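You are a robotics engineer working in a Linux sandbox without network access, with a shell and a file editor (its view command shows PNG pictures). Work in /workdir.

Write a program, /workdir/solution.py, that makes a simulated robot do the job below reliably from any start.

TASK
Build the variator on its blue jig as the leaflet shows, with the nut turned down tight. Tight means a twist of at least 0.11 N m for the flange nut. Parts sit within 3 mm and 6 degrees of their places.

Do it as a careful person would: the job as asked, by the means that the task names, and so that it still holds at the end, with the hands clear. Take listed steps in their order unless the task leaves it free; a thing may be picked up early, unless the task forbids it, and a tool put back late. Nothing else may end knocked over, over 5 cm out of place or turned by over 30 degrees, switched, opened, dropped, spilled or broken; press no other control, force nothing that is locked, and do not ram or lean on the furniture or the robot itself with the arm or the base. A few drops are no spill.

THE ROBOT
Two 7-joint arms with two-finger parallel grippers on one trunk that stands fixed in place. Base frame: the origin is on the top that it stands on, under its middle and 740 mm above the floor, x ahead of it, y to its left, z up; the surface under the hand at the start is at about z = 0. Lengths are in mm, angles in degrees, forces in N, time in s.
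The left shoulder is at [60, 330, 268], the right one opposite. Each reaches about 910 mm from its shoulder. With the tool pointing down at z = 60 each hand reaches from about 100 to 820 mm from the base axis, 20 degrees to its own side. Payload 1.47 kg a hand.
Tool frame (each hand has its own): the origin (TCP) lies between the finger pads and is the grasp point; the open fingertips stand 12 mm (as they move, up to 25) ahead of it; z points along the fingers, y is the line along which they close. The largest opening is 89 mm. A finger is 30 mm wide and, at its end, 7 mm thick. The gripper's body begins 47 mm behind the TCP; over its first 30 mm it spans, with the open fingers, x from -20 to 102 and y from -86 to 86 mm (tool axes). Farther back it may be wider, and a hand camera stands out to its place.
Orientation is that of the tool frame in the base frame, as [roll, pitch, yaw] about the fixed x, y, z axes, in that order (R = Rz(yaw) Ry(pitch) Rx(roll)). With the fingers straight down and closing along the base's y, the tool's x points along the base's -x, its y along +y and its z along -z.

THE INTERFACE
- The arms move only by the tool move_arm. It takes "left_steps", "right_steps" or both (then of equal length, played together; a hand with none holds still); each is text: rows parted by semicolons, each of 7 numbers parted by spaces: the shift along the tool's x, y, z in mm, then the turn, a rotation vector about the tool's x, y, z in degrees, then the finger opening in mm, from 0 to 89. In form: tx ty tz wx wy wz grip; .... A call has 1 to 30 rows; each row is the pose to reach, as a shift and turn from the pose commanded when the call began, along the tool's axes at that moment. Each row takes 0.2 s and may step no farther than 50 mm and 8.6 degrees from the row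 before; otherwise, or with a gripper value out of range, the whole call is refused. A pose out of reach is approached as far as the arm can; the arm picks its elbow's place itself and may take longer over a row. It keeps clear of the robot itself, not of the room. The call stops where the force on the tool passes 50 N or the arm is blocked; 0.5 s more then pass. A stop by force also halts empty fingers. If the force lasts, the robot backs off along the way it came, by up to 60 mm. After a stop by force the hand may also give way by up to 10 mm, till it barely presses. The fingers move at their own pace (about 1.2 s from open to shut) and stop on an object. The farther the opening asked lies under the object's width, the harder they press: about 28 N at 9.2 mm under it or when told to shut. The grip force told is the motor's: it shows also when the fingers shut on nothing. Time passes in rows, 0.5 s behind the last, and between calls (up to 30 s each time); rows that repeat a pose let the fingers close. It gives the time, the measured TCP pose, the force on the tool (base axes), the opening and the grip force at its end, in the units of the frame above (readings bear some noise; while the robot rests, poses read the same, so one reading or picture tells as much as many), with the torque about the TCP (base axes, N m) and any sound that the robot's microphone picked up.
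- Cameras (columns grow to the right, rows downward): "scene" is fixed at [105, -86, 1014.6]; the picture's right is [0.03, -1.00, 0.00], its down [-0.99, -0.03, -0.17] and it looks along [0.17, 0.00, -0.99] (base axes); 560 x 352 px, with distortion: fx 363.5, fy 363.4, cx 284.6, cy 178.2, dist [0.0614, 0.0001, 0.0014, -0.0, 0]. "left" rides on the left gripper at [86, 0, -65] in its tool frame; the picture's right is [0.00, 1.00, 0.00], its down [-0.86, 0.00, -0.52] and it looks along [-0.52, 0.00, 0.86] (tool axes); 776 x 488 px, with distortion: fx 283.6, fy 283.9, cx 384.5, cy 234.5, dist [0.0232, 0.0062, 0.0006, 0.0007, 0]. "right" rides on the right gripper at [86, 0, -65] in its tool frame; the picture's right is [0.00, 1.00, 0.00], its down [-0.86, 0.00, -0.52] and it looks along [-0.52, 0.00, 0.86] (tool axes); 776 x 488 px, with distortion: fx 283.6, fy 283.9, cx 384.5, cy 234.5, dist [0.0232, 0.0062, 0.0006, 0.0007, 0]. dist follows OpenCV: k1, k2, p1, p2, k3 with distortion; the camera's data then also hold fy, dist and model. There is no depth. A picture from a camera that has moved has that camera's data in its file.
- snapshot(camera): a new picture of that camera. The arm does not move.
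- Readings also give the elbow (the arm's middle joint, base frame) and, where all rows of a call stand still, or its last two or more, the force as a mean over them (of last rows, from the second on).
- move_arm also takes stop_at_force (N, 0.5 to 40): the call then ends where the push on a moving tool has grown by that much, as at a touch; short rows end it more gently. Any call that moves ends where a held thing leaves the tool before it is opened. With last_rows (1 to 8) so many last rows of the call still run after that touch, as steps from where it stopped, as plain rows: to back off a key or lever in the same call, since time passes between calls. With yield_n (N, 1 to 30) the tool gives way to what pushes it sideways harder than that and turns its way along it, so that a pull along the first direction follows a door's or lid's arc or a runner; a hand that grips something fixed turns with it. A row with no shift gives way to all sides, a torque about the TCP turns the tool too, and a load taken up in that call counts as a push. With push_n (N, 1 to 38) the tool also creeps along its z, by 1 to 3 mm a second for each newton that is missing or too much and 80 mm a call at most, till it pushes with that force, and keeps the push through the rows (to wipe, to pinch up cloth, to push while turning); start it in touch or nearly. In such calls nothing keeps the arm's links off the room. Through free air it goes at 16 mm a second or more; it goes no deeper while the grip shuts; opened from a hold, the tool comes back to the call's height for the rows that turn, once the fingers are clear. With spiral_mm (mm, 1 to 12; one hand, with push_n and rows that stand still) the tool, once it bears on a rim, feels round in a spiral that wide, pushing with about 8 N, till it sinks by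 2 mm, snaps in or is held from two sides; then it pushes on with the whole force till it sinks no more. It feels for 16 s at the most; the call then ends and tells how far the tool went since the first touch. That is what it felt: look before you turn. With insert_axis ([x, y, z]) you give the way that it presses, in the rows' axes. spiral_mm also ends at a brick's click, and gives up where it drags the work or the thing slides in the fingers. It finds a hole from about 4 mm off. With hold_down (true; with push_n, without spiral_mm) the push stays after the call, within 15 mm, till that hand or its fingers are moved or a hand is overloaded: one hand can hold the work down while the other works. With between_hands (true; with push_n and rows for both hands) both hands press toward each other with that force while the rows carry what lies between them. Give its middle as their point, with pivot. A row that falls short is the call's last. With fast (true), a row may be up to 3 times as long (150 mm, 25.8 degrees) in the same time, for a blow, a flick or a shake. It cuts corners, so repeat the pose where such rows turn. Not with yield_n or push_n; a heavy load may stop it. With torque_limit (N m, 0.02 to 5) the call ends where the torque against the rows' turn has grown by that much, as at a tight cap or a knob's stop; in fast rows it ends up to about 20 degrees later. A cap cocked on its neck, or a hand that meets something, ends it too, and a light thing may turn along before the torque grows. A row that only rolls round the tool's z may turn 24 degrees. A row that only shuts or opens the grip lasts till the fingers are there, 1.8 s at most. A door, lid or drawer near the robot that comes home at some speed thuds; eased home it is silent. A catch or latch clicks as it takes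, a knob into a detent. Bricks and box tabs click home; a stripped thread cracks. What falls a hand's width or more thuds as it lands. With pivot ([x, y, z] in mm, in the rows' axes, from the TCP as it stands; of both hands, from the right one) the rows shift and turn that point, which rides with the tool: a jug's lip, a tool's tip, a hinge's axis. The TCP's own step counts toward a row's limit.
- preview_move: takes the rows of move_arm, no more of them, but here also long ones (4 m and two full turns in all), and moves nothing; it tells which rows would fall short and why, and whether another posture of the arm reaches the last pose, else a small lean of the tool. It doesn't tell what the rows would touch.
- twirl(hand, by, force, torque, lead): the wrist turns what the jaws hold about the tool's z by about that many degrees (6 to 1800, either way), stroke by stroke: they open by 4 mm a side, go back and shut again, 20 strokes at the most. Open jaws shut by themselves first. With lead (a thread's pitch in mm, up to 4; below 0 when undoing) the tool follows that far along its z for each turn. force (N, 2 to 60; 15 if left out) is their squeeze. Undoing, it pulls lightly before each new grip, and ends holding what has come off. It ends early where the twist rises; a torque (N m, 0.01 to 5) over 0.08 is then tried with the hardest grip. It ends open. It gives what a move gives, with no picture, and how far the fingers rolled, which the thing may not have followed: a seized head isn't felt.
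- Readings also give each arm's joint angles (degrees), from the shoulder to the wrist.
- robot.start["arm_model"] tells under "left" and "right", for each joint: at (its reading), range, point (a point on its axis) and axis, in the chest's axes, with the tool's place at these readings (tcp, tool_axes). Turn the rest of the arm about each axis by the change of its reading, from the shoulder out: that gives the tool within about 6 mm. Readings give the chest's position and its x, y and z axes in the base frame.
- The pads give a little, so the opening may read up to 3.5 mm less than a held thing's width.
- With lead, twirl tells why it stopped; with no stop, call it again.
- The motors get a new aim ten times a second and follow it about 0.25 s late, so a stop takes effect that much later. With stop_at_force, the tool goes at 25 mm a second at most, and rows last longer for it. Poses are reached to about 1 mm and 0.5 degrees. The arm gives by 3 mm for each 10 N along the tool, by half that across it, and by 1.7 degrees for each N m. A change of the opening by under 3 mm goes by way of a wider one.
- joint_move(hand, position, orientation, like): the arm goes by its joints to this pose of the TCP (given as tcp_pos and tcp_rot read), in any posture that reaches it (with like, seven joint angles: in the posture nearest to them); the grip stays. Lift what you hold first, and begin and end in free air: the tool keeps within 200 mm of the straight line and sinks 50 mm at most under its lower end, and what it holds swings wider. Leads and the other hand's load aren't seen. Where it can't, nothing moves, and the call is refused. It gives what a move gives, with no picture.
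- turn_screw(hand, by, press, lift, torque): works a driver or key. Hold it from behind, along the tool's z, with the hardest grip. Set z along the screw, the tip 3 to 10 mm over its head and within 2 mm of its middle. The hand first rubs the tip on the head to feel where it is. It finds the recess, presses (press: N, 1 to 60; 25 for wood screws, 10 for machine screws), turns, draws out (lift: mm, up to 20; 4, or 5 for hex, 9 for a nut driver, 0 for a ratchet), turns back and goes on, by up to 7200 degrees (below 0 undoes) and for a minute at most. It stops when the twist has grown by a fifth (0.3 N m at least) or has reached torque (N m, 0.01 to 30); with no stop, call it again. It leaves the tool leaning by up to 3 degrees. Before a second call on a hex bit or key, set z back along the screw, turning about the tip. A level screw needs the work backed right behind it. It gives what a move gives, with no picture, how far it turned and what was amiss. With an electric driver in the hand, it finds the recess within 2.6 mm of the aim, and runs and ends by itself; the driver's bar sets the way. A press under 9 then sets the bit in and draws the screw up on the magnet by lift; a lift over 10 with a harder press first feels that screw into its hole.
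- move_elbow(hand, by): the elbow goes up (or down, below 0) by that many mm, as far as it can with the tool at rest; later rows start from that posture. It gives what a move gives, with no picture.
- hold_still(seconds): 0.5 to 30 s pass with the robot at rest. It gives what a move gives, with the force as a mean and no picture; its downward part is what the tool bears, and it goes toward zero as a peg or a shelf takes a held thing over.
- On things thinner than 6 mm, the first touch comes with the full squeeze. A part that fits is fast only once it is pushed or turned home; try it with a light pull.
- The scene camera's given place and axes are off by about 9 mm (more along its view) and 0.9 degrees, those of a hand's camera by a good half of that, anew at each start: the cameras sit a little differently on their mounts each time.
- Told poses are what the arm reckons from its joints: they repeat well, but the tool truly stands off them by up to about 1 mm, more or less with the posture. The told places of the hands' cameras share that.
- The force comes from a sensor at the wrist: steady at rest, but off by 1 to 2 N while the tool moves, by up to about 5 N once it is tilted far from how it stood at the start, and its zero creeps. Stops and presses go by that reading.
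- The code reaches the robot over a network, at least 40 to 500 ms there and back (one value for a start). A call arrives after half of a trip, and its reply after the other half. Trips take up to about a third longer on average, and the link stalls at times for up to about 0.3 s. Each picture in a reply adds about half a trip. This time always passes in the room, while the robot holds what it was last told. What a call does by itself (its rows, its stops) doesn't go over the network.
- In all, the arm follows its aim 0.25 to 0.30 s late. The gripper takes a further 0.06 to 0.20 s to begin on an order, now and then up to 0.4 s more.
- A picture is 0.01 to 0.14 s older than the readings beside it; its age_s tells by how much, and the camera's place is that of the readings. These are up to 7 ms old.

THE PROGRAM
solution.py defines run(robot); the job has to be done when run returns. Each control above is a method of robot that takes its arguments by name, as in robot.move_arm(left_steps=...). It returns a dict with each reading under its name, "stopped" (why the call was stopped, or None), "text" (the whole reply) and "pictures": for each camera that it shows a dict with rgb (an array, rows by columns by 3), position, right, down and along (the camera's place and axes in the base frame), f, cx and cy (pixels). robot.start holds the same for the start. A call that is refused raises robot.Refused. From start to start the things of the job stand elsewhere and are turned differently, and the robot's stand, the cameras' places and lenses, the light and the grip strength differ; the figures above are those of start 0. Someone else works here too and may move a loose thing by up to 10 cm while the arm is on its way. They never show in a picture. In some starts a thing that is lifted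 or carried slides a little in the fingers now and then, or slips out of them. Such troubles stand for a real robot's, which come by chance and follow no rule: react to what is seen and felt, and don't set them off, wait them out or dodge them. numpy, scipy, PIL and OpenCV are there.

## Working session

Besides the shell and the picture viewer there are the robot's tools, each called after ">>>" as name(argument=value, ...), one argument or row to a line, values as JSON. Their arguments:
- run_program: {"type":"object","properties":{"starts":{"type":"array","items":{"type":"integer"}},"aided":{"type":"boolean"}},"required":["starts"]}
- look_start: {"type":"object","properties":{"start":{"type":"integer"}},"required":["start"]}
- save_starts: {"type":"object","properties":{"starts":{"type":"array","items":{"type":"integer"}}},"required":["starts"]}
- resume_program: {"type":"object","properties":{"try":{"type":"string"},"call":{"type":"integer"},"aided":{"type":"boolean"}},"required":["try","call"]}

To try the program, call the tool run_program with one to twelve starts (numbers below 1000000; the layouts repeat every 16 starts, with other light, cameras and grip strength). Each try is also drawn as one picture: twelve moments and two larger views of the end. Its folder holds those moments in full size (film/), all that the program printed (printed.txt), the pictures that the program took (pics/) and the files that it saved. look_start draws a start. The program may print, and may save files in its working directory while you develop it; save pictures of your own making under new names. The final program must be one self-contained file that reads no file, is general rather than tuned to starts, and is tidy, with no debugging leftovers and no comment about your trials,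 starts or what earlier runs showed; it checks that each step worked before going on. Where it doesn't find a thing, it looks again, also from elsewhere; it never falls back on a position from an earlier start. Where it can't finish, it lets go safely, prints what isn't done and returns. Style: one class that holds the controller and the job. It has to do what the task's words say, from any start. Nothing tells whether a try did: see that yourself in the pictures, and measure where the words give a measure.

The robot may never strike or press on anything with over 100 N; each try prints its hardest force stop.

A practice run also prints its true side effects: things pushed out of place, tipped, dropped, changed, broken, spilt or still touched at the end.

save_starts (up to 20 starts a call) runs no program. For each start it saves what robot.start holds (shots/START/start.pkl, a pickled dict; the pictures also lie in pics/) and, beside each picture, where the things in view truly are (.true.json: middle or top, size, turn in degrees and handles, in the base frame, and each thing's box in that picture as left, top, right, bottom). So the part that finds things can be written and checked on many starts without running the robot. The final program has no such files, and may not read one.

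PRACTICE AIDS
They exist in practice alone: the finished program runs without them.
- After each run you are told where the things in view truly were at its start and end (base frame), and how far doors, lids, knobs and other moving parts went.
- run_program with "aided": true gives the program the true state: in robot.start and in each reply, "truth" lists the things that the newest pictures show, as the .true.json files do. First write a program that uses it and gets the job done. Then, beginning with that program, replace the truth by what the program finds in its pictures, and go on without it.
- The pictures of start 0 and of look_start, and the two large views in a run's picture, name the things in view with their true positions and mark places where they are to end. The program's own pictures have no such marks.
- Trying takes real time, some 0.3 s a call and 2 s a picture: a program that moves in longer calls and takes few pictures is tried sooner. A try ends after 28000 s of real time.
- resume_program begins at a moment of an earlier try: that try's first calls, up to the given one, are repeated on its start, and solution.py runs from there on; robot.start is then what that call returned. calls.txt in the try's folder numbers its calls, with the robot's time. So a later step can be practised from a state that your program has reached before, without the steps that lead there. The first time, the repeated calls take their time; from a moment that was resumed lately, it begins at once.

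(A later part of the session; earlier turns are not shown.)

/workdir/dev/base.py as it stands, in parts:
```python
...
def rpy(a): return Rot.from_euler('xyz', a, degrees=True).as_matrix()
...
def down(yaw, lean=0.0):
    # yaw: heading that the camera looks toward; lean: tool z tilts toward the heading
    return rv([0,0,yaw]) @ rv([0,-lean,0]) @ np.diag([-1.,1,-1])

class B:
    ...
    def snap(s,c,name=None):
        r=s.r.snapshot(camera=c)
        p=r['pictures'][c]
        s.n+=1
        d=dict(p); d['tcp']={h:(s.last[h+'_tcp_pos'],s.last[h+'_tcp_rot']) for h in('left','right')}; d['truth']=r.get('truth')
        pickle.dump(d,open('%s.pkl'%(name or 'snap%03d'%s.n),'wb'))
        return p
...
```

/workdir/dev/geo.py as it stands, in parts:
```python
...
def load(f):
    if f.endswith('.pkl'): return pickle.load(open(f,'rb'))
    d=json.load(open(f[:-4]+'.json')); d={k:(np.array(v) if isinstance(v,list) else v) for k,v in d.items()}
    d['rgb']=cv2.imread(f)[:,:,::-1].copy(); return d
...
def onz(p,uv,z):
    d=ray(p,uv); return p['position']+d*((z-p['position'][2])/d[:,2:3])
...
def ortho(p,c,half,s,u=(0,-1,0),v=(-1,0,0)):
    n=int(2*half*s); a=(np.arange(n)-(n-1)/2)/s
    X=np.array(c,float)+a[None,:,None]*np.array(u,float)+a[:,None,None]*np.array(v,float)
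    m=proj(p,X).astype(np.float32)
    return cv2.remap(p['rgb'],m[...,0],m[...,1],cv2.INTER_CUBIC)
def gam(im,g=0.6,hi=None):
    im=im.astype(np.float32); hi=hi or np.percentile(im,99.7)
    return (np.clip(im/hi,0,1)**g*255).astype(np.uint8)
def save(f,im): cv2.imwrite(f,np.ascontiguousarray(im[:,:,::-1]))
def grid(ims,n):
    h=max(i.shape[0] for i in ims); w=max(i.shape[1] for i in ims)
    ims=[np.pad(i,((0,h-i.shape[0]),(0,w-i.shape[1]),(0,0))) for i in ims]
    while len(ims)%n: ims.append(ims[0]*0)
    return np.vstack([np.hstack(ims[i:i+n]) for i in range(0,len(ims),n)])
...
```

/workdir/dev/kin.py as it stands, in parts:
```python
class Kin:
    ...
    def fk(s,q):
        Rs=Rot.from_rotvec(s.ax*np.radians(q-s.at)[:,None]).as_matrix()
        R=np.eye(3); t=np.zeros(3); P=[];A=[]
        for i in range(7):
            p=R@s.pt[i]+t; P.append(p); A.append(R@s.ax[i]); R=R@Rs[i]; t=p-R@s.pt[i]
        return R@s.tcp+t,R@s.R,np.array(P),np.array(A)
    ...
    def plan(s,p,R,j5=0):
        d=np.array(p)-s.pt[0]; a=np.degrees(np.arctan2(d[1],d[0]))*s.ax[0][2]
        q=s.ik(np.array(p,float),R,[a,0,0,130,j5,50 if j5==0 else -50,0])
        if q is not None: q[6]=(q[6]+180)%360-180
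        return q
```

>>> run_program(
  starts=[0],
)

```text
start 0: the program ran to its end; ended at 95 s after 69 calls; force stops 0; side effects: none; picture: runs/005_start0/film.png
truly, at the start (base frame, mm): spacer ring middle [501.0, -219.0, 3.0], turned -85.0 degrees; pulley bush middle [158.0, -43.0, 20.0], turned 163.0 degrees; pulley half middle [321.0, 7.0, 17.0], turned 178.0 degrees; ramp plate middle [396.0, 153.0, 11.0], turned 160.0 degrees; roller weight middle [235.0, -252.0, 9.0], turned 58.0 degrees; roller weight middle [236.0, -14.0, 9.0], turned 68.0 degrees; roller weight middle [202.0, -73.0, 9.0], turned -58.0 degrees; roller weight middle [469.0, -47.0, 9.0], turned -96.0 degrees; roller weight middle [450.0, -108.0, 9.0], turned -166.0 degrees; roller weight middle [305.0, -236.0, 9.0], turned -65.0 degrees; slide guide middle [360.0, -447.0, 9.0], turned -143.0 degrees; slide guide middle [423.0, -216.0, 9.0], turned 149.0 degrees; thick washer middle [393.0, -153.0, 2.0], turned 68.0 degrees; flange nut middle [424.0, 25.0, 7.0], turned -86.0 degrees; variator leaflet middle [640.0, -179.0, 133.0], turned -91.0 degrees; grooved batten middle [340.0, -380.0, 7.0], turned -90.0 degrees
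truly, at the end (base frame, mm): spacer ring middle [501.0, -219.0, 3.0], turned -85.0 degrees; pulley bush middle [158.0, -43.0, 20.0], turned 163.0 degrees; pulley half middle [321.0, 7.0, 17.0], turned 178.0 degrees; ramp plate middle [396.0, 153.0, 11.0], turned 160.0 degrees; roller weight middle [235.0, -252.0, 9.0], turned 58.0 degrees; roller weight middle [236.0, -14.0, 9.0], turned 68.0 degrees; roller weight middle [202.0, -73.0, 9.0], turned -58.0 degrees; roller weight middle [469.0, -47.0, 9.0], turned -96.0 degrees; roller weight middle [450.0, -108.0, 9.0], turned -166.0 degrees; roller weight middle [305.0, -236.0, 9.0], turned -65.0 degrees; slide guide middle [360.0, -447.0, 9.0], turned -143.0 degrees; slide guide middle [423.0, -216.0, 9.0], turned 149.0 degrees; slide guide middle [154.0, -113.0, 9.0], turned 63.0 degrees; thick washer middle [393.0, -153.0, 2.0], turned 68.0 degrees; flange nut middle [424.0, 25.0, 7.0], turned -86.0 degrees; grooved batten middle [340.0, -380.0, 7.0], turned -90.0 degrees
t the base axes)
pv right [160, -352, 28] right hand would fall short: row 1 (row 1: joint 2, 4 at its end (1 is at the shoulder); short by 101.0 mm and 19.0 degrees; no clear posture reaches the last pose from here)
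pv right [148, -252, 28] right hand would fall short: row 1 (row 1: joint 2, 4 at its end (1 is at the shoulder); short by 56.0 mm and 10.0 degrees; no clear posture reaches the last pose from here)
pv right [148, -252, 28] right hand would fall short: row 1 (row 1: joint 4 at its end (1 is at the shoulder); short by 58.0 mm and 13.0 degrees; no clear posture reaches the last pose from here; it does with the tool turned by [-11.0, -11.0, 0.0] degrees about the base axes)
pv right [10, -176, 28] right hand would fall short: row 1 (row 1: joint 2, 4 at its end (1 is at the shoulder); short by 88.0 mm and 12.0 degrees; another posture of the arm reaches the last pose)
pv right [10, -176, 28] right hand would fall short: row 1 (row 1: joint 2, 4 at its end (1 is at the shoulder); short by 78.0 mm and 12.0 degrees; another posture of the arm reaches the last pose)
pv right [189, -299, 28] right hand would fall short: row 1 (row 1: joint 4 at its end (1 is at the shoulder); short by 51.0 mm and 10.0 degrees; another posture of the arm reaches the last pose)
pv right [189, -299, 28] right hand would fall short: row 1 (row 1: joint 4 at its end (1 is at the shoulder); short by 55.0 mm and 12.0 degrees; no clear posture reaches the last pose from here)
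pv right [227, -406, 28] every row is in reach
pv right [227, -406, 28] every row is in reach
pv right [61, -94, 28] every row is in reach
pv right [61, -94, 28] every row is in reach
pv right [105, 14, 28] every row is in reach
pv right [105, 14, 28] right hand would fall short: row 1 (row 1: the arm would meet the robot's body; short by 16.0 mm and 3.0 degrees; no clear posture reaches the last pose from here; it does with the tool turned by [0.0, 30.0, 0.0] degrees about the base axes)
pv right [86, 188, 28] right hand would fall short: row 1 (row 1: the arm would meet the other arm; short by 36.0 mm and 3.0 degrees; no clear posture reaches the last pose from here; it does with the tool turned by [15.0, 0.0, 0.0] degrees about the base axes)
pv right [86, 188, 28] right hand would fall short: row 1 (row 1: the arm would meet the other arm; short by 36.0 mm and 4.0 degrees; no clear posture reaches the last pose from here; it does with the tool turned by [21.0, 21.0, 0.0] degrees about the base axes)
```

```bash
cd /workdir; d=$(ls -d runs/*|tail -1); cut -c1-330 $d/printed.txt | head -22; python3 -c "
import pickle,numpy as np
L=pickle.load(open('$d/log.pk','rb'))
for t,p,r,q in L[:14]: print(t.round(1),p,r,q)
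Q=np.array([l[3] for l in L])
for j in range(7): print(j,sorted(set(Q[:,j].tolist())))
"
```

```text
jm left [300, 400, 300] [-16.3 -46.2   0.  142.7  -0.   83.5 -16.3] [-16.2, -46.1, -0.1, 142.8, 0.0, 83.4, -16.3] [ 0.1  0.1 -0.6] 3.3 None
jm right [300, -145, 200] [ 37.6 -31.9   0.  150.8   0.   61.1  -2.3] [37.8, -32.1, -0.3, 150.9, 0.0, 61.0, -2.3] [0. 0. 0.] 3.8 None
jm right [300, -145, 130] [  37.6  -24.8    0.   158.2    0.    46.6 -142.3] [38.4, -24.8, -0.9, 158.2, -0.4, 46.6, -142.2] [ 0.3 -0.2  0.1] 3.8 None
jm right [300, -145, 130] [ 37.6 -24.8   0.  158.2   0.   46.6 -82.3] [36.5, -24.7, 1.1, 158.2, 0.7, 46.6, -82.9] [ 0.2 -0.1 -0.3] 2.2 None
jm right [300, -145, 130] [ 37.6 -24.8   0.  158.2   0.   46.6  97.7] [35.4, -24.8, 2.2, 158.2, 1.3, 46.4, 96.8] [ 0.6  0.  -0.2] 4.6 None
jm right [300, -145, 130] [ 37.6 -24.8   0.  158.2   0.   46.6 157.7] [36.1, -24.7, 1.7, 158.2, 0.7, 46.4, 157.1] [ 0.4  0.1 -0.4] 2.2 None
jm right [300, -145, 130] [ 37.6 -24.8   0.  158.2   0.   46.6  -2.3] [37.3, -24.7, 0.2, 158.1, 0.3, 46.6, -2.9] [0.4 0.  0.1] 4.2 None
right go [ 300 -145  130] err [-0.3 -0.5  0.1] [-0.05  0.09  0.2 ] F [0.3, -0.1, 0.0] w 88.7 0.1 t 70.0 None []
[50.2, -25.4, -13.1, 158.1, -7.7, 47.1, -76.6] [18.0, -398.9, 555.0]
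right go [ 300 -145  130] err [-0.3  0.2  0.8] [-0.  -0.1 -0.1] F [0.2, -0.3, 0.0] w 88.7 0.0 t 72.8 None []
[60.4, -26.9, -23.6, 157.8, -14.2, 47.9, -131.2] [34.1, -417.9, 551.2]
right go [ 300 -145  130] err [ 0.2  0.6 -0.8] [-0.14  0.01 -0.1 ] F [0.4, 0.0, -0.3] w 88.7 0.1 t 77.5 None []
[35.8, -24.5, 2.0, 158.1, 1.0, 46.5, -3.0] [-1.0, -371.9, 556.1]
right go [ 300 -145  130] err [-0.1 -0.3  0.3] [-0.14  0.04  0.1 ] F [0.1, 0.2, -0.1] w 88.7 0.1 t 81.2 None []
[18.9, -26.1, 19.6, 157.9, 11.4, 47.5, 88.7] [-26.0, -341.1, 553.0]
right go [ 300 -145  130] err [-0.2 -0.2 -0.1] [ 0.21 -0.24 -0.2 ] F [0.1, 0.1, -0.2] w 88.7 0.1 t 83.9 None []
[7.4, -28.7, 31.4, 157.8, 19.5, 48.6, 142.7] [-44.1, -315.9, 547.0]
right go [ 300 -145  130] err [ 0.4 -0.1  0. ] [0.09 0.21 0.2 ] F [0.0, -0.2, 0.1] w 88.7 0.0 t 89.1 None []
[36.5, -24.6, 1.0, 158.1, 0.8, 46.6, -3.3] [-0.1, -373.1, 556.0]
pv right [160, -352, 28] right hand would fall short: row 1 (row 1: joint 2, 4 at its end (1 is at the shoulder); short by 101.0 mm and 14.0 degrees; no clear posture reaches the last pose from here; it does with the tool turned by [-21.0, 21.0, 0.0] degrees about the base axes)
pv right [160, -352, 28] right hand would fall short: row 1 (row 1: joint 2, 4 at its end (1 is at the shoulder); short by 101.0 mm and 19.0 degrees; no clear posture reaches the last pose from here)
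pv right [148, -252, 28] right hand would fall short: row 1 (row 1: joint 2, 4 at its end (1 is at the shoulder); short by 56.0 mm and 10.0 degrees; no clear posture reaches the last pose from here)
[0.1 0.6 0.3] [300.4, -145.0, 130.1] [-179.8, 0.0, 40.0] [37.3, -24.7, 0.2, 158.1, 0.3, 46.6, -2.8]
[ 0.1 -0.2  0.4] [300.4, -145.0, 130.1] [-179.8, 0.0, 40.0] [37.3, -24.7, 0.2, 158.1, 0.3, 46.6, -2.8]
[-0.2  1.2  1.4] [300.4, -146.0, 128.9] [-179.8, 0.1, 40.0] [37.2, -24.6, 0.1, 158.3, 0.3, 46.4, -2.9]
[-0.3  0.9  0.1] [300.5, -146.0, 130.1] [-179.8, 0.0, 40.0] [37.2, -24.7, 0.1, 158.2, 0.3, 46.6, -2.9]
[ 0.2  1.3 -1.3] [300.5, -146.1, 130.9] [-179.8, 0.0, 40.0] [37.2, -24.9, 0.1, 158.1, 0.3, 46.8, -2.9]
[-1.2 -1.4  1. ] [298.6, -145.0, 128.8] [-179.8, 0.0, 40.1] [37.4, -24.8, 0.4, 158.4, 0.4, 46.4, -2.6]
[0.8 1.1 1.4] [302.0, -145.0, 128.9] [-179.8, 0.1, 40.0] [37.2, -24.2, 0.1, 158.0, 0.3, 46.3, -2.9]
[ 0.9 -0.1  0.8] [300.4, -143.9, 128.8] [-179.8, 0.0, 40.1] [37.3, -24.3, 0.3, 158.1, 0.4, 46.3, -2.7]
[-1.1  0.4 -1.1] [299.6, -146.1, 130.9] [-179.8, 0.0, 40.0] [37.2, -25.0, 0.2, 158.2, 0.3, 46.9, -2.9]
[ 1.3  0.1 -0.3] [300.7, -143.7, 130.8] [-179.8, 0.1, 40.1] [37.3, -24.4, 0.4, 157.8, 0.4, 46.7, -2.7]
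[-0.7  0.8 -0.1] [300.1, -145.6, 129.6] [-179.8, 0.0, 40.0] [37.2, -24.8, 0.2, 158.2, 0.3, 46.5, -2.9]
[ 0.2 -1.4  0.4] [298.9, -143.7, 129.6] [-179.8, 0.0, 40.1] [37.4, -24.6, 0.5, 158.2, 0.5, 46.5, -2.6]
[0.3 0.4 1.3] [300.3, -144.8, 128.1] [-179.8, 0.1, 40.0] [37.2, -24.4, 0.3, 158.2, 0.4, 46.2, -2.8]
[ 0.5 -0.4 -0.2] [300.4, -143.9, 130.6] [-179.8, 0.0, 40.1] [37.3, -24.5, 0.4, 157.9, 0.4, 46.6, -2.7]
0 [36.9, 37.0, 37.1, 37.2, 37.3, 37.4]
1 [-25.1, -25.0, -24.9, -24.8, -24.7, -24.6, -24.5, -24.4, -24.3, -24.2]
2 [0.1, 0.2, 0.3, 0.4, 0.5, 0.6]
3 [157.8, 157.9, 158.0, 158.1, 158.2, 158.3, 158.4, 158.5]
4 [0.3, 0.4, 0.5, 0.6]
5 [46.2, 46.3, 46.4, 46.5, 46.6, 46.7, 46.8, 46.9]
6 [-3.1, -3.0, -2.9, -2.8, -2.7, -2.6]
```

View /workdir/dev/a.png

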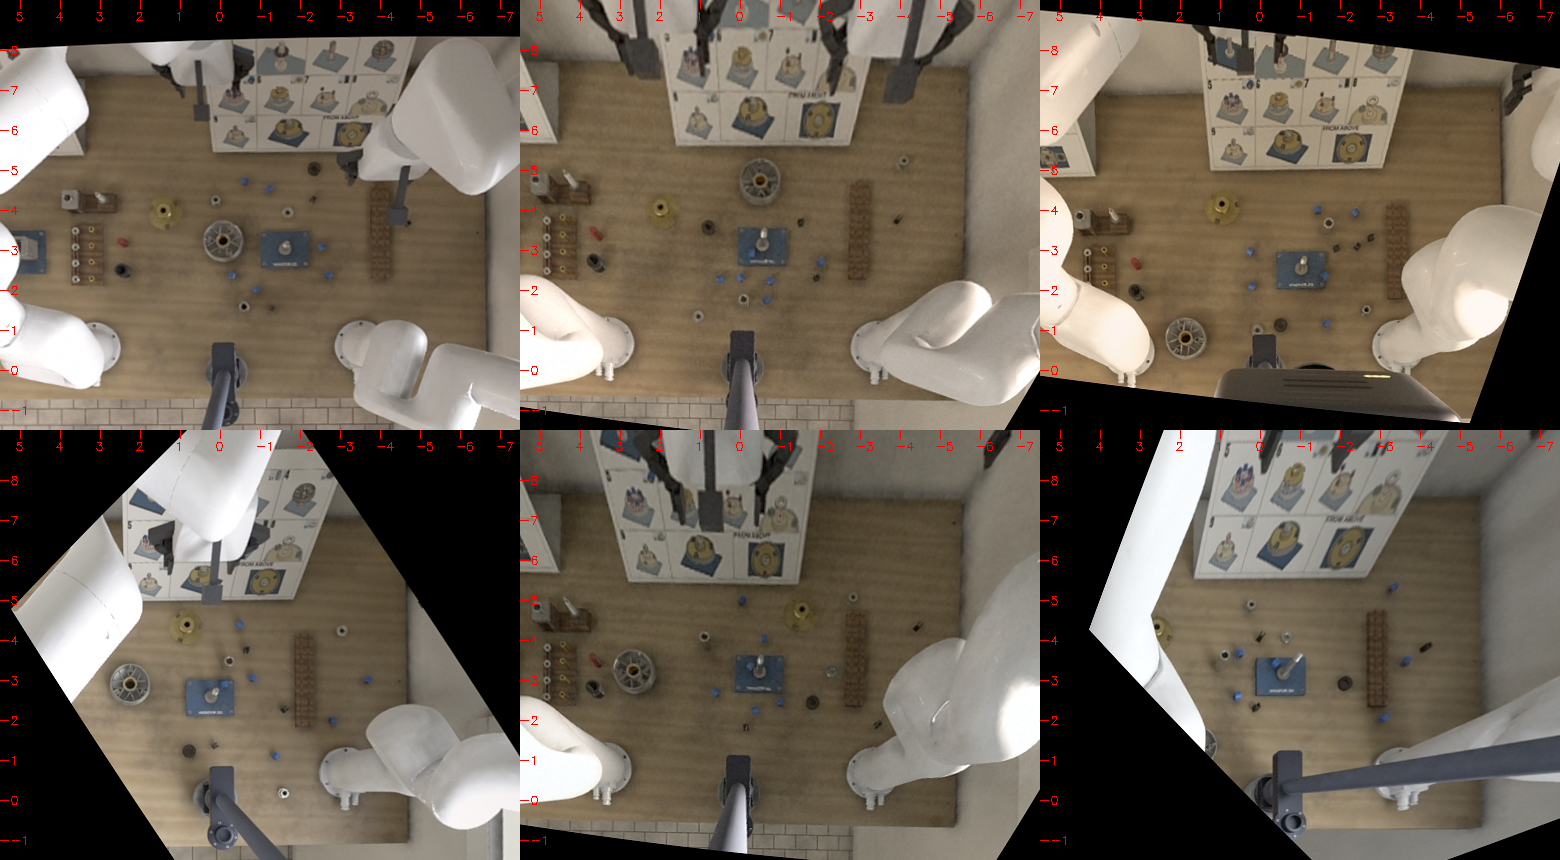

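```bash
cd /workdir; python3 -c "
import pickle,numpy as np
exec(open('dev/base.py').read())
L=pickle.load(open('runs/005_start0/log.pk','rb'))
R=rpy([180,0,40]); p0=np.array([300,-145,130.])
prev=np.array([300.4,-145,130.1])
for t,p,r,q in L:
    m=R.T@(np.array(p)-p0); e=m-t; print(t.round(2),m.round(2),'err',e.round(2),'base',(R@t).round(2),(np.array(p)-p0).round(1), 'step',(R.T@(np.array(p)-prev)).round(1)); prev=np.array(p)
" | head -40
```

```text
[0.15 0.65 0.31] [ 0.31  0.26 -0.1 ] err [ 0.16 -0.39 -0.41] base [ 0.53 -0.4  -0.31] [0.4 0.  0.1] step [0. 0. 0.]
[ 0.13 -0.23  0.44] [ 0.31  0.26 -0.1 ] err [ 0.17  0.49 -0.54] base [-0.04  0.26 -0.44] [0.4 0.  0.1] step [0. 0. 0.]
[-0.19  1.18  1.39] [-0.34  1.02  1.1 ] err [-0.15 -0.15 -0.29] base [ 0.61 -1.02 -1.39] [ 0.4 -1.  -1.1] step [-0.6  0.8  1.2]
[-0.35  0.88  0.09] [-0.26  1.09 -0.1 ] err [ 0.09  0.21 -0.19] base [ 0.29 -0.9  -0.09] [ 0.5 -1.   0.1] step [ 0.1  0.1 -1.2]
[ 0.2   1.28 -1.29] [-0.32  1.16 -0.9 ] err [-0.53 -0.11  0.39] base [ 0.98 -0.85  1.29] [ 0.5 -1.1  0.9] step [-0.1  0.1 -0.8]
[-1.24 -1.44  1.  ] [-1.07 -0.9   1.2 ] err [0.17 0.54 0.2 ] base [-1.87  0.31 -1.  ] [-1.4  0.  -1.2] step [-0.7 -2.1  2.1]
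[0.83 1.11 1.44] [1.53 1.29 1.1 ] err [ 0.7   0.18 -0.34] base [ 1.35 -0.31 -1.44] [ 2.   0.  -1.1] step [ 2.6  2.2 -0.1]
[ 0.9  -0.12  0.84] [ 1.01 -0.59  1.2 ] err [ 0.12 -0.47  0.36] base [ 0.61  0.67 -0.84] [ 0.4  1.1 -1.2] step [-0.5 -1.9  0.1]
[-1.15  0.42 -1.07] [-1.01  0.59 -0.9 ] err [0.13 0.17 0.17] base [-0.61 -1.06  1.07] [-0.4 -1.1  0.9] step [-2.   1.2 -2.1]
[ 1.33  0.07 -0.26] [ 1.37 -0.55 -0.8 ] err [ 0.04 -0.61 -0.54] base [1.06 0.81 0.26] [0.7 1.3 0.8] step [ 2.4 -1.1  0.1]
[-0.71  0.82 -0.13] [-0.31  0.52  0.4 ] err [ 0.4  -0.3   0.53] base [-0.01 -1.08  0.13] [ 0.1 -0.6 -0.4] step [-1.7  1.1  1.2]
[ 0.21 -1.44  0.35] [-0.01 -1.7   0.4 ] err [-0.21 -0.26  0.05] base [-0.77  1.24 -0.35] [-1.1  1.3 -0.4] step [ 0.3 -2.2 -0. ]
[0.34 0.35 1.33] [0.36 0.04 1.9 ] err [ 0.02 -0.31  0.57] base [ 0.48 -0.05 -1.33] [ 0.3  0.2 -1.9] step [0.4 1.7 1.5]
[ 0.55 -0.42 -0.19] [ 1.01 -0.59 -0.6 ] err [ 0.47 -0.16 -0.41] base [0.15 0.67 0.19] [0.4 1.1 0.6] step [ 0.7 -0.6 -2.5]
[ 0.59 -1.32  0.5 ] [ 0.31 -1.3   0.7 ] err [-0.28  0.01  0.2 ] base [-0.39  1.39 -0.5 ] [-0.6  1.2 -0.7] step [-0.7 -0.7  1.3]
[ 0.51 -0.87 -1.11] [ 0.18 -1.15 -1.3 ] err [-0.33 -0.28 -0.19] base [-0.17  0.99  1.11] [-0.6  1.   1.3] step [-0.1  0.2 -2. ]
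[-0.55 -0.41  0.21] [-0.25 -0.47 -0.2 ] err [ 0.3  -0.07 -0.41] base [-0.69 -0.04 -0.21] [-0.5  0.2  0.2] step [-0.4  0.7  1.1]
[-0.18  1.47 -1.19] [-0.26  1.09 -1.5 ] err [-0.08 -0.38 -0.31] base [ 0.8  -1.24  1.19] [ 0.5 -1.   1.5] step [-0.   1.6 -1.3]
[-0.87 -1.02  0.46] [-0.87 -0.99  0.5 ] err [0.01 0.03 0.04] base [-1.32  0.22 -0.46] [-1.3  0.2 -0.5] step [-0.6 -2.1  2. ]
[-0.74 -0.1  -0.77] [-0.23 -0.19 -0.3 ] err [ 0.51 -0.09  0.47] base [-0.63 -0.4   0.77] [-0.3  0.   0.3] step [ 0.6  0.8 -0.8]
[-1.02 -1.17  0.47] [-1.08 -1.04  0.8 ] err [-0.06  0.13  0.33] base [-1.54  0.24 -0.47] [-1.5  0.1 -0.8] step [-0.9 -0.8  1.1]
[-1.09 -0.91 -0.39] [-1.02 -1.12 -0.3 ] err [ 0.06 -0.21  0.09] base [-1.42 -0.    0.39] [-1.5  0.2  0.3] step [ 0.1 -0.1 -1.1]
[ 0.96 -1.21  1.01] [ 0.98 -1.01  1.3 ] err [0.01 0.2  0.29] base [-0.04  1.54 -1.01] [ 0.1  1.4 -1.3] step [2.  0.1 1.6]
[-1.21  1.43 -0.09] [-1.36  1.47  0.  ] err [-0.15  0.04  0.09] base [-0.01 -1.87  0.09] [-0.1 -2.   0. ] step [-2.3  2.5 -1.3]
[1.43 0.31 0.72] [1.02 0.34 1.2 ] err [-0.41  0.02  0.48] base [ 1.3   0.68 -0.72] [ 1.   0.4 -1.2] step [ 2.4 -1.1  1.2]
[-1.38 -0.65 -1.14] [-0.87 -0.99 -1.  ] err [ 0.52 -0.34  0.14] base [-1.48 -0.39  1.14] [-1.3  0.2  1. ] step [-1.9 -1.3 -2.2]
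[-0.61 -1.14 -0.55] [-0.79 -0.92 -1.  ] err [-0.18  0.22 -0.45] base [-1.2   0.48  0.55] [-1.2  0.2  1. ] step [0.1 0.1 0. ]
[-0.26 -1.31  0.58] [-0.07 -1.63 -0.1 ] err [ 0.19 -0.32 -0.68] base [-1.04  0.84 -0.58] [-1.1  1.2  0.1] step [ 0.7 -0.7  0.9]
[ 0.2  -0.7   0.07] [ 0.8  -0.64 -0.1 ] err [ 0.6   0.07 -0.17] base [-0.3   0.67 -0.07] [0.2 1.  0.1] step [0.9 1.  0. ]
[-1.22  0.23  1.29] [-1.49  0.06  1.1 ] err [-0.27 -0.17 -0.19] base [-0.79 -0.96 -1.29] [-1.1 -1.  -1.1] step [-2.3  0.7  1.2]
[-0.54  0.5  -1.1 ] [-0.95  0.51 -0.7 ] err [-0.4   0.01  0.4 ] base [-0.09 -0.73  1.1 ] [-0.4 -1.   0.7] step [ 0.5  0.4 -1.8]
[ 0.65 -0.63 -0.95] [ 0.62 -1.05 -0.9 ] err [-0.03 -0.42  0.05] base [0.09 0.9  0.95] [-0.2  1.2  0.9] step [ 1.6 -1.6 -0.2]
[ 0.26 -1.44  0.99] [ 0.21 -1.65  1.4 ] err [-0.05 -0.21  0.41] base [-0.73  1.27 -0.99] [-0.9  1.4 -1.4] step [-0.4 -0.6  2.3]
[-1.49  0.53 -0.69] [-1.34  0.05 -0.7 ] err [ 0.14 -0.49 -0.01] base [-0.8  -1.36  0.69] [-1.  -0.9  0.7] step [-1.6  1.7 -2.1]
[ 0.71  1.39 -0.75] [ 0.47  1.31 -0.7 ] err [-0.24 -0.08  0.05] base [ 1.43 -0.61  0.75] [ 1.2 -0.7  0.7] step [1.8 1.3 0. ]
[0.23 0.28 0.22] [ 0.05 -0.22  0.6 ] err [-0.18 -0.49  0.38] base [ 0.35 -0.06 -0.22] [-0.1  0.2 -0.6] step [-0.4 -1.5  1.3]
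[-0.83  1.36 -0.16] [-1.16  1.38 -0.5 ] err [-0.33  0.02 -0.34] base [ 0.24 -1.57  0.16] [ 0.  -1.8  0.5] step [-1.2  1.6 -1.1]
[ 1.04  0.6  -0.61] [ 1.02  0.34 -0.6 ] err [-0.02 -0.26  0.01] base [1.18 0.21 0.61] [1.  0.4 0.6] step [ 2.2 -1.  -0.1]
[ 0.94 -0.31  1.14] [ 0.76 -0.28  0.7 ] err [-0.19  0.03 -0.44] base [ 0.52  0.84 -1.14] [ 0.4  0.7 -0.7] step [-0.3 -0.6  1.3]
[0.24 1.15 0.58] [0.74 1.14 0.9 ] err [ 0.49 -0.    0.32] base [ 0.92 -0.72 -0.58] [ 1.3 -0.4 -0.9] step [-0.   1.4  0.2]
```

```bash
cd /workdir; cat > dev/e5.py <<'EOF'
def run(robot):
    b=B(robot); K={h:Kin(robot.start,h) for h in('left','right')}
    def jm(h,p,R,q=None):
        q=K[h].plan(p,R) if q is None else q; t=b.last['t']
        try: b.last=robot.joint_move(hand=h,position=[float(x) for x in p],orientation=[float(x) for x in Rot.from_matrix(R).as_euler('xyz',degrees=True)],like=[float(x) for x in q])
        except robot.Refused as e: print('REFUSED',h,p,q.round(1),e); return False
        if b.last['stopped']: print(b.last['stopped'])
        return True
    jm('left',[330,400,330],down(160))
    jm('right',[380,-300,260],down(-90))
    i=0
    for p,y in (([400,-280],-90),([400,-60],-90),([330,-220],-180),([300,-60],-150)):
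        jm('right',p+[215],down(y)); b.snap('right','sv%d'%i); i+=1
    jm('right',[400,-340,380],down(-170))
    for p,y in (([400,170],90),([400,-60],90),([280,-60],90),([300,120],150)):
        jm('left',p+[215],down(y)); b.snap('left','sv%d'%i); i+=1
    b.snap('scene','scene')
    jm('left',[330,30,300],down(180,35)); b.snap('left','post')
EOF
cat dev/base.py dev/kin.py dev/e5.py > solution.py
```

```text
(no output)
```

>>> run_program(
  starts=[1,7],
  aided=true,
)

```text
start 1: the program ran to its end; ended at 28 s after 22 calls; force stops 0; side effects: none; picture: runs/006_start1/film.png
truly, at the start (base frame, mm): spacer ring middle [197.0, -294.0, 3.0], turned 86.0 degrees; pulley bush middle [383.0, -44.0, 20.0], turned 125.0 degrees; pulley half middle [444.0, -141.0, 17.0], turned -161.0 degrees; ramp plate middle [355.0, 173.0, 11.0], turned 81.0 degrees; roller weight middle [436.0, -493.0, 9.0], turned 13.0 degrees; roller weight middle [287.0, -98.0, 17.0], turned 64.0 degrees; roller weight middle [406.0, -266.0, 9.0], turned 134.0 degrees; roller weight middle [462.0, -428.0, 7.0], turned -120.0 degrees; roller weight middle [295.0, -241.0, 9.0], turned 97.0 degrees; roller weight middle [397.0, 47.0, 9.0], turned 178.0 degrees; slide guide middle [396.0, -324.0, 9.0], turned -90.0 degrees; slide guide middle [162.0, -175.0, 9.0], turned -111.0 degrees; slide guide middle [192.0, -82.0, 9.0], turned -64.0 degrees; thick washer middle [186.0, 32.0, 2.0], turned 110.0 degrees; grooved batten middle [337.0, -410.0, 7.0], turned -88.0 degrees; variator leaflet middle [639.0, -145.0, 133.0], turned -90.0 degrees
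truly, at the end (base frame, mm): spacer ring middle [197.0, -294.0, 3.0], turned 86.0 degrees; pulley bush middle [383.0, -44.0, 20.0], turned 125.0 degrees; pulley half middle [444.0, -141.0, 17.0], turned -161.0 degrees; ramp plate middle [355.0, 173.0, 11.0], turned 81.0 degrees; roller weight middle [436.0, -493.0, 9.0], turned 13.0 degrees; roller weight middle [287.0, -98.0, 17.0], turned 64.0 degrees; roller weight middle [406.0, -266.0, 9.0], turned 134.0 degrees; roller weight middle [462.0, -428.0, 7.0], turned -120.0 degrees; roller weight middle [295.0, -241.0, 9.0], turned 97.0 degrees; roller weight middle [397.0, 47.0, 9.0], turned 178.0 degrees; slide guide middle [396.0, -324.0, 9.0], turned -90.0 degrees; slide guide middle [162.0, -175.0, 9.0], turned -111.0 degrees; slide guide middle [192.0, -82.0, 9.0], turned -64.0 degrees; thick washer middle [186.0, 32.0, 2.0], turned 110.0 degrees; flange nut middle [122.0, -393.0, 7.0], turned 77.0 degrees; plug cap middle [320.0, 255.0, 18.0], turned -90.0 degrees

start 7: the program ran to its end; ended at 30 s after 22 calls; force stops 0; side effects: none; picture: runs/006_start7/film.png
truly, at the start (base frame, mm): spacer ring middle [118.0, 58.0, 3.0], turned 12.0 degrees; pulley bush middle [330.0, -35.0, 20.0], turned 178.0 degrees; pulley half middle [282.0, 204.0, 17.0], turned -152.0 degrees; ramp plate middle [426.0, 63.0, 11.0], turned 4.0 degrees; roller weight middle [430.0, -70.0, 9.0], turned 138.0 degrees; roller weight middle [289.0, -388.0, 9.0], turned -118.0 degrees; roller weight middle [278.0, -28.0, 17.0], turned -81.0 degrees; roller weight middle [296.0, -100.0, 9.0], turned -109.0 degrees; roller weight middle [189.0, -299.0, 9.0], turned -7.0 degrees; roller weight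 middle [103.0, -156.0, 9.0], turned 59.0 degrees; slide guide middle [130.0, -5.0, 9.0], turned -58.0 degrees; slide guide middle [367.0, -85.0, 9.0], turned 174.0 degrees; slide guide middle [219.0, -179.0, 9.0], turned -49.0 degrees; thick washer middle [414.0, -327.0, 2.0], turned -56.0 degrees; flange nut middle [10.0, -176.0, 7.0], turned -153.0 degrees; grooved batten middle [290.0, -230.0, 7.0], turned -90.0 degrees
truly, at the end (base frame, mm): spacer ring middle [118.0, 58.0, 3.0], turned 12.0 degrees; pulley bush middle [330.0, -35.0, 20.0], turned 178.0 degrees; pulley half middle [282.0, 204.0, 17.0], turned -152.0 degrees; ramp plate middle [426.0, 63.0, 11.0], turned 4.0 degrees; roller weight middle [430.0, -70.0, 9.0], turned 138.0 degrees; roller weight middle [289.0, -388.0, 9.0], turned -118.0 degrees; roller weight middle [278.0, -28.0, 17.0], turned -81.0 degrees; roller weight middle [296.0, -100.0, 9.0], turned -109.0 degrees; roller weight middle [189.0, -299.0, 9.0], turned -7.0 degrees; roller weight middle [103.0, -156.0, 9.0], turned 59.0 degrees; slide guide middle [130.0, -5.0, 9.0], turned -58.0 degrees; slide guide middle [367.0, -85.0, 9.0], turned 174.0 degrees; slide guide middle [219.0, -179.0, 9.0], turned -49.0 degrees; thick washer middle [414.0, -327.0, 2.0], turned -56.0 degrees; flange nut middle [10.0, -176.0, 7.0], turned -153.0 degrees; variator leaflet middle [589.0, 5.0, 133.0], turned -90.0 degrees
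stopped (right hand): the arm was blocked (forearm on something outside); the commanded pose is now the measured one
stopped (right hand): the arm was blocked; the commanded pose is now the measured one
```

```bash
cd /workdir; ls runs; cd dev; python3 -c "
from geo import *
import glob
d=sorted(glob.glob('../runs/*start7'))[-1]
ims=[cv2.resize(gam(load(f'{d}/sv{i}.pkl')['rgb'],.7),None,fx=.66,fy=.66,interpolation=cv2.INTER_AREA) for i in range(8)]
p=load(f'{d}/post.pkl'); im=gam(ortho(p,[0,0,200],250,1,(0,1,0),(0,0,-1)),.7).copy()
for z in range(0,450,50): cv2.putText(im,'-'+str(z),(0,int(250-(z-200))+4),0,.4,(255,0,0))
save('a.png',np.hstack([grid(ims,2),np.pad(im,((0,4*ims[0].shape[0]-500),(0,0),(0,0)))]))
"
```

```text
002_start0
003_start0
004_start0
005_start0
006_start1
006_start7
```

View /workdir/dev/a.png

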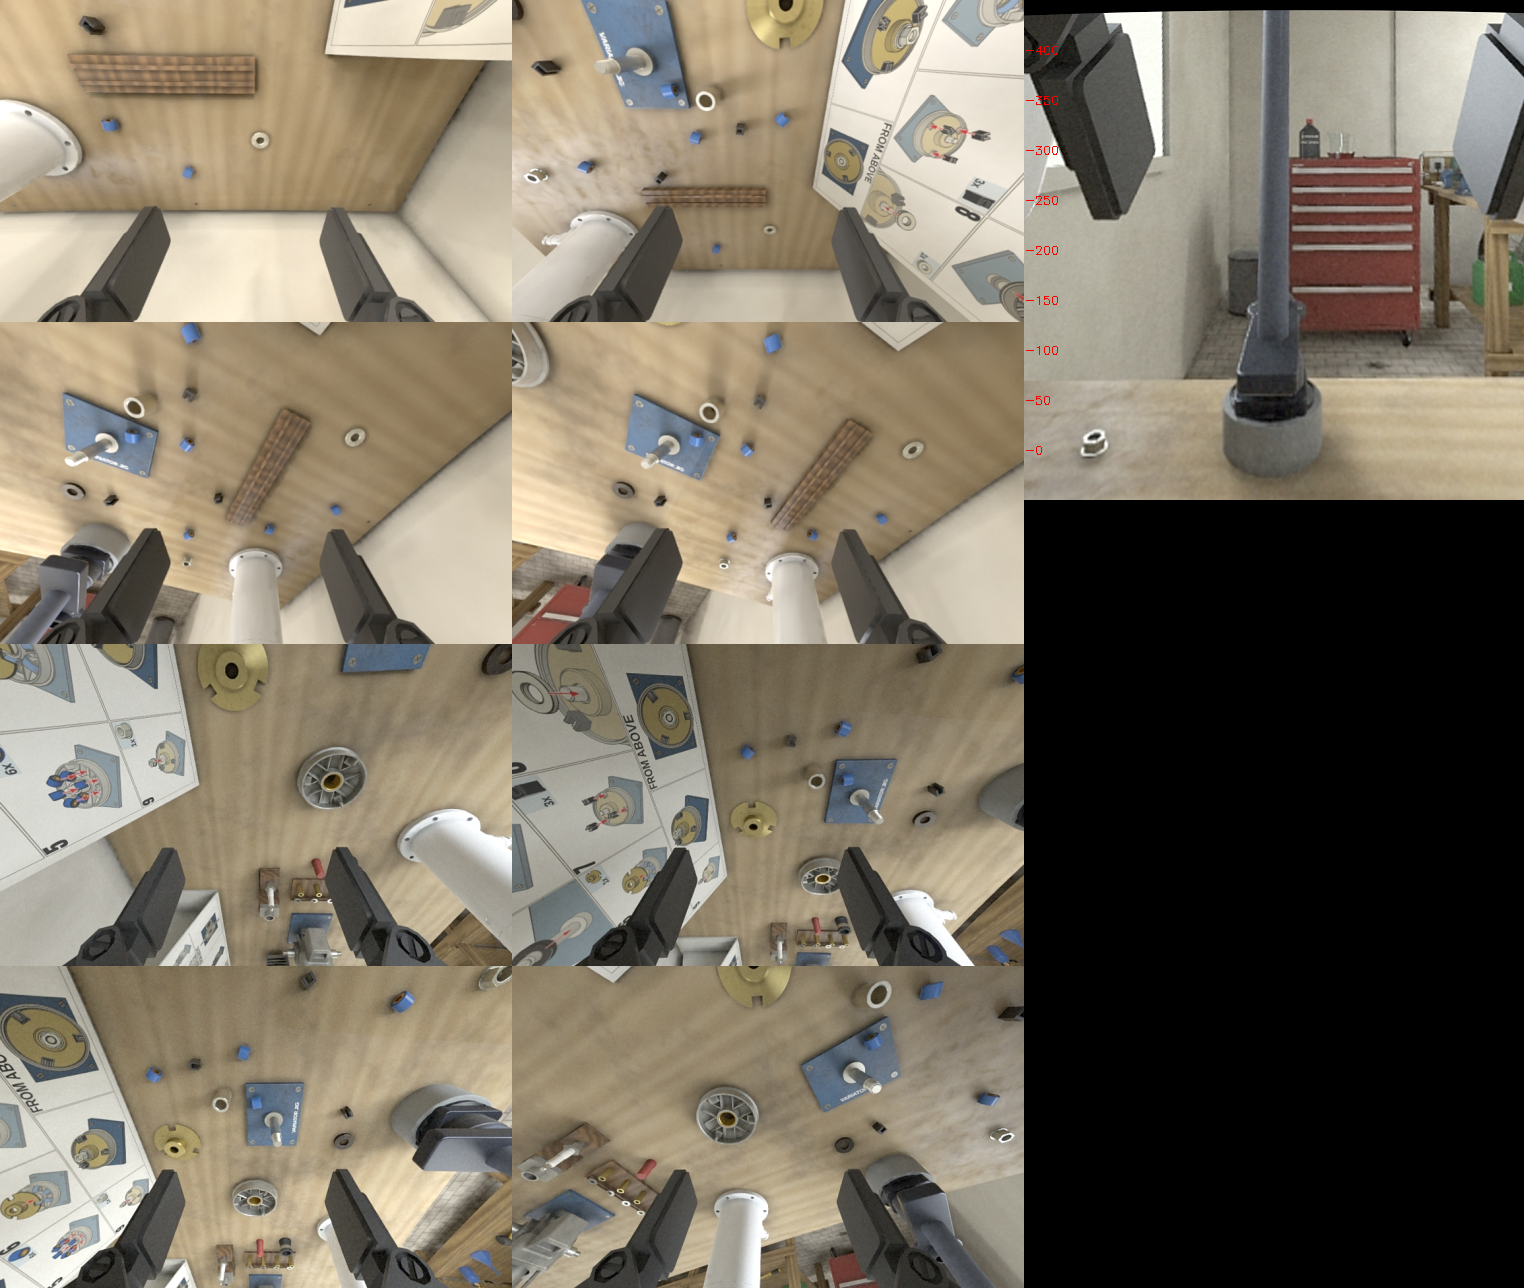

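```bash
cd /workdir/dev; cat ../runs/006_start7/calls.txt | head -12; python3 -c "
from geo import *
exec(open('base.py').read()); exec(open('kin.py').read())
p=load('../runs/006_start7/sv0.pkl'); print(onz(p,[[200,321],[384,321],[600,322]],0).round())
p=load('../runs/006_start1/sv0.pkl'); save('a.png',gam(p['rgb']))
st=pickle.load(open('../shots/7/start.pkl','rb')); k=Kin(st,'right')
for i in range(4):
    p=load(f'../runs/006_start7/sv{i}.pkl'); t=p['tcp']['right']; q=k.plan(t[0],rpy(t[1])); print(t,q.round(),k.fk(q)[2].round()[[2,3,4,6]].tolist())
print(st['right_joint angles'],st['right_elbow'])
for s in range(16):
    st=pickle.load(open(f'../shots/{s}/start.pkl','rb')); print(s,st['right_joint angles'],st['right_elbow'],st['left_joint angles'])
"; python3 -c "
import cv2,numpy as np,glob
f=sorted(glob.glob('/workdir/runs/006_start7/film/*')); print(f[:3],len(f))
ims=[cv2.imread(x) for x in f[1:7]]; print(ims[0].shape)
cv2.imwrite('/workdir/dev/a.png',np.vstack([np.hstack(ims[:3]),np.hstack(ims[3:6])]))"
```

```text
1 3.0 s joint_move
2 8.6 s joint_move
3 9.7 s joint_move
4 9.9 s snapshot
5 12.2 s joint_move
6 12.5 s snapshot
7 14.6 s joint_move
8 14.8 s snapshot
9 16.2 s joint_move
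10 16.3 s snapshot
11 18.1 s joint_move
12 19.8 s joint_move
[[ 142. -503.    0.]
 [ 398. -506.    0.]
 [ 696. -506.   -0.]]
([399.7, -280.2, 214.7], [180.0, 0.0, 89.9]) [  8. -24.   0. 142.   0.  61. -82.] [[-57.0, -347.0, 536.0], [-10.0, -340.0, 557.0], [325.0, -291.0, 461.0], [400.0, -280.0, 364.0]]
([400.4, -60.6, 214.7], [179.9, -0.1, 89.8]) [ 38.  -6.   0. 126.   0.  60. -51.] [[36.0, -349.0, 559.0], [77.0, -316.0, 565.0], [340.0, -108.0, 461.0], [400.0, -61.0, 365.0]]
([353.8, -181.4, 221.2], [-179.8, 0.0, 25.2]) [ 27. -27.   0. 144.   0.  63.   1.] [[-60.0, -390.0, 528.0], [-18.0, -369.0, 552.0], [286.0, -216.0, 468.0], [354.0, -182.0, 371.0]]
([329.4, -109.5, 219.2], [-180.0, 0.0, 28.0]) [ 39. -23.   0. 141.   0.  62.  11.] [[-29.0, -403.0, 537.0], [8.0, -372.0, 558.0], [271.0, -158.0, 466.0], [329.0, -110.0, 369.0]]
[-55.8, -26.6, 44.0, 125.2, 18.8, 75.2, 160.1] [35.0, -229.0, 547.0]
0 [70.0, -50.4, -39.5, 129.9, -29.5, 92.7, -139.3] [23.0, -529.0, 486.1] [12.0, 23.6, 27.9, 81.1, -11.0, 78.0, -139.8]
1 [-65.7, -29.6, 44.4, 126.8, 20.9, 76.3, 149.6] [47.1, -213.0, 541.1] [41.7, -18.2, 4.7, 110.4, 1.5, 87.7, -133.9]
2 [46.8, -29.2, -13.5, 121.1, -6.6, 87.5, -144.8] [2.0, -410.0, 549.0] [52.7, -26.4, -16.8, 116.3, -7.3, 89.1, -142.2]
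3 [38.6, -33.2, -9.1, 124.8, -5.0, 88.0, -148.9] [-26.0, -409.2, 542.1] [50.2, -18.5, -12.6, 115.0, -4.0, 83.1, -141.3]
4 [46.7, -28.0, -13.1, 122.4, -6.1, 85.0, -144.4] [5.0, -405.0, 550.9] [49.8, -17.9, -12.1, 114.3, -3.8, 83.2, -141.2]
5 [-66.5, -21.9, 36.4, 121.1, 13.2, 77.0, 144.9] [61.0, -252.9, 556.2] [25.1, 10.4, 17.2, 94.2, -3.1, 75.9, -137.3]
6 [-65.8, -20.9, 37.8, 122.1, 13.1, 75.0, 146.6] [62.1, -257.0, 557.0] [26.1, 5.4, 11.3, 86.9, -1.1, 87.7, -142.5]
7 [-55.8, -26.6, 44.0, 125.2, 18.8, 75.2, 160.1] [35.0, -229.0, 547.0] [47.2, -15.0, -8.9, 109.6, -2.3, 85.3, -141.2]
8 [31.6, -33.2, -15.7, 126.3, -8.6, 85.9, -161.0] [-33.0, -404.1, 541.1] [26.4, 6.6, 12.7, 95.2, -1.5, 78.3, -140.7]
9 [55.4, -24.3, -29.6, 121.9, -11.9, 79.7, -149.8] [36.0, -410.1, 554.1] [76.7, -24.6, -46.4, 123.9, -18.1, 74.5, -141.8]
10 [60.1, -21.1, -33.0, 123.1, -11.7, 75.1, -148.1] [53.0, -399.8, 557.0] [49.8, -18.0, -12.2, 114.9, -3.8, 82.8, -141.3]
11 [35.9, -22.7, -27.1, 129.6, -10.7, 71.1, -165.9] [18.0, -390.1, 556.0] [50.8, -19.7, -13.6, 119.2, -4.6, 80.0, -141.2]
12 [-60.9, -20.9, 41.7, 114.8, 13.8, 81.4, 156.7] [57.8, -254.0, 555.9] [44.7, -14.4, 4.1, 107.0, 1.0, 87.3, -131.3]
13 [22.2, -27.2, 5.3, 122.4, 2.4, 84.7, -153.4] [-22.9, -359.0, 553.2] [55.5, -23.6, -18.1, 114.7, -7.2, 87.8, -140.8]
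14 [47.0, -29.9, -13.8, 120.3, -6.8, 89.0, -144.8] [-0.0, -413.1, 546.9] [61.0, -22.8, -22.5, 121.0, -8.6, 80.3, -138.4]
15 [-64.2, -40.1, 33.3, 134.8, 21.0, 81.0, 139.0] [18.2, -178.0, 520.2] [25.0, 10.9, 17.4, 95.7, -3.4, 73.9, -136.9]
['/workdir/runs/006_start7/film/00_0s.png', '/workdir/runs/006_start7/film/01_9s.png', '/workdir/runs/006_start7/film/02_9s.png'] 12
(400, 640, 3)
```

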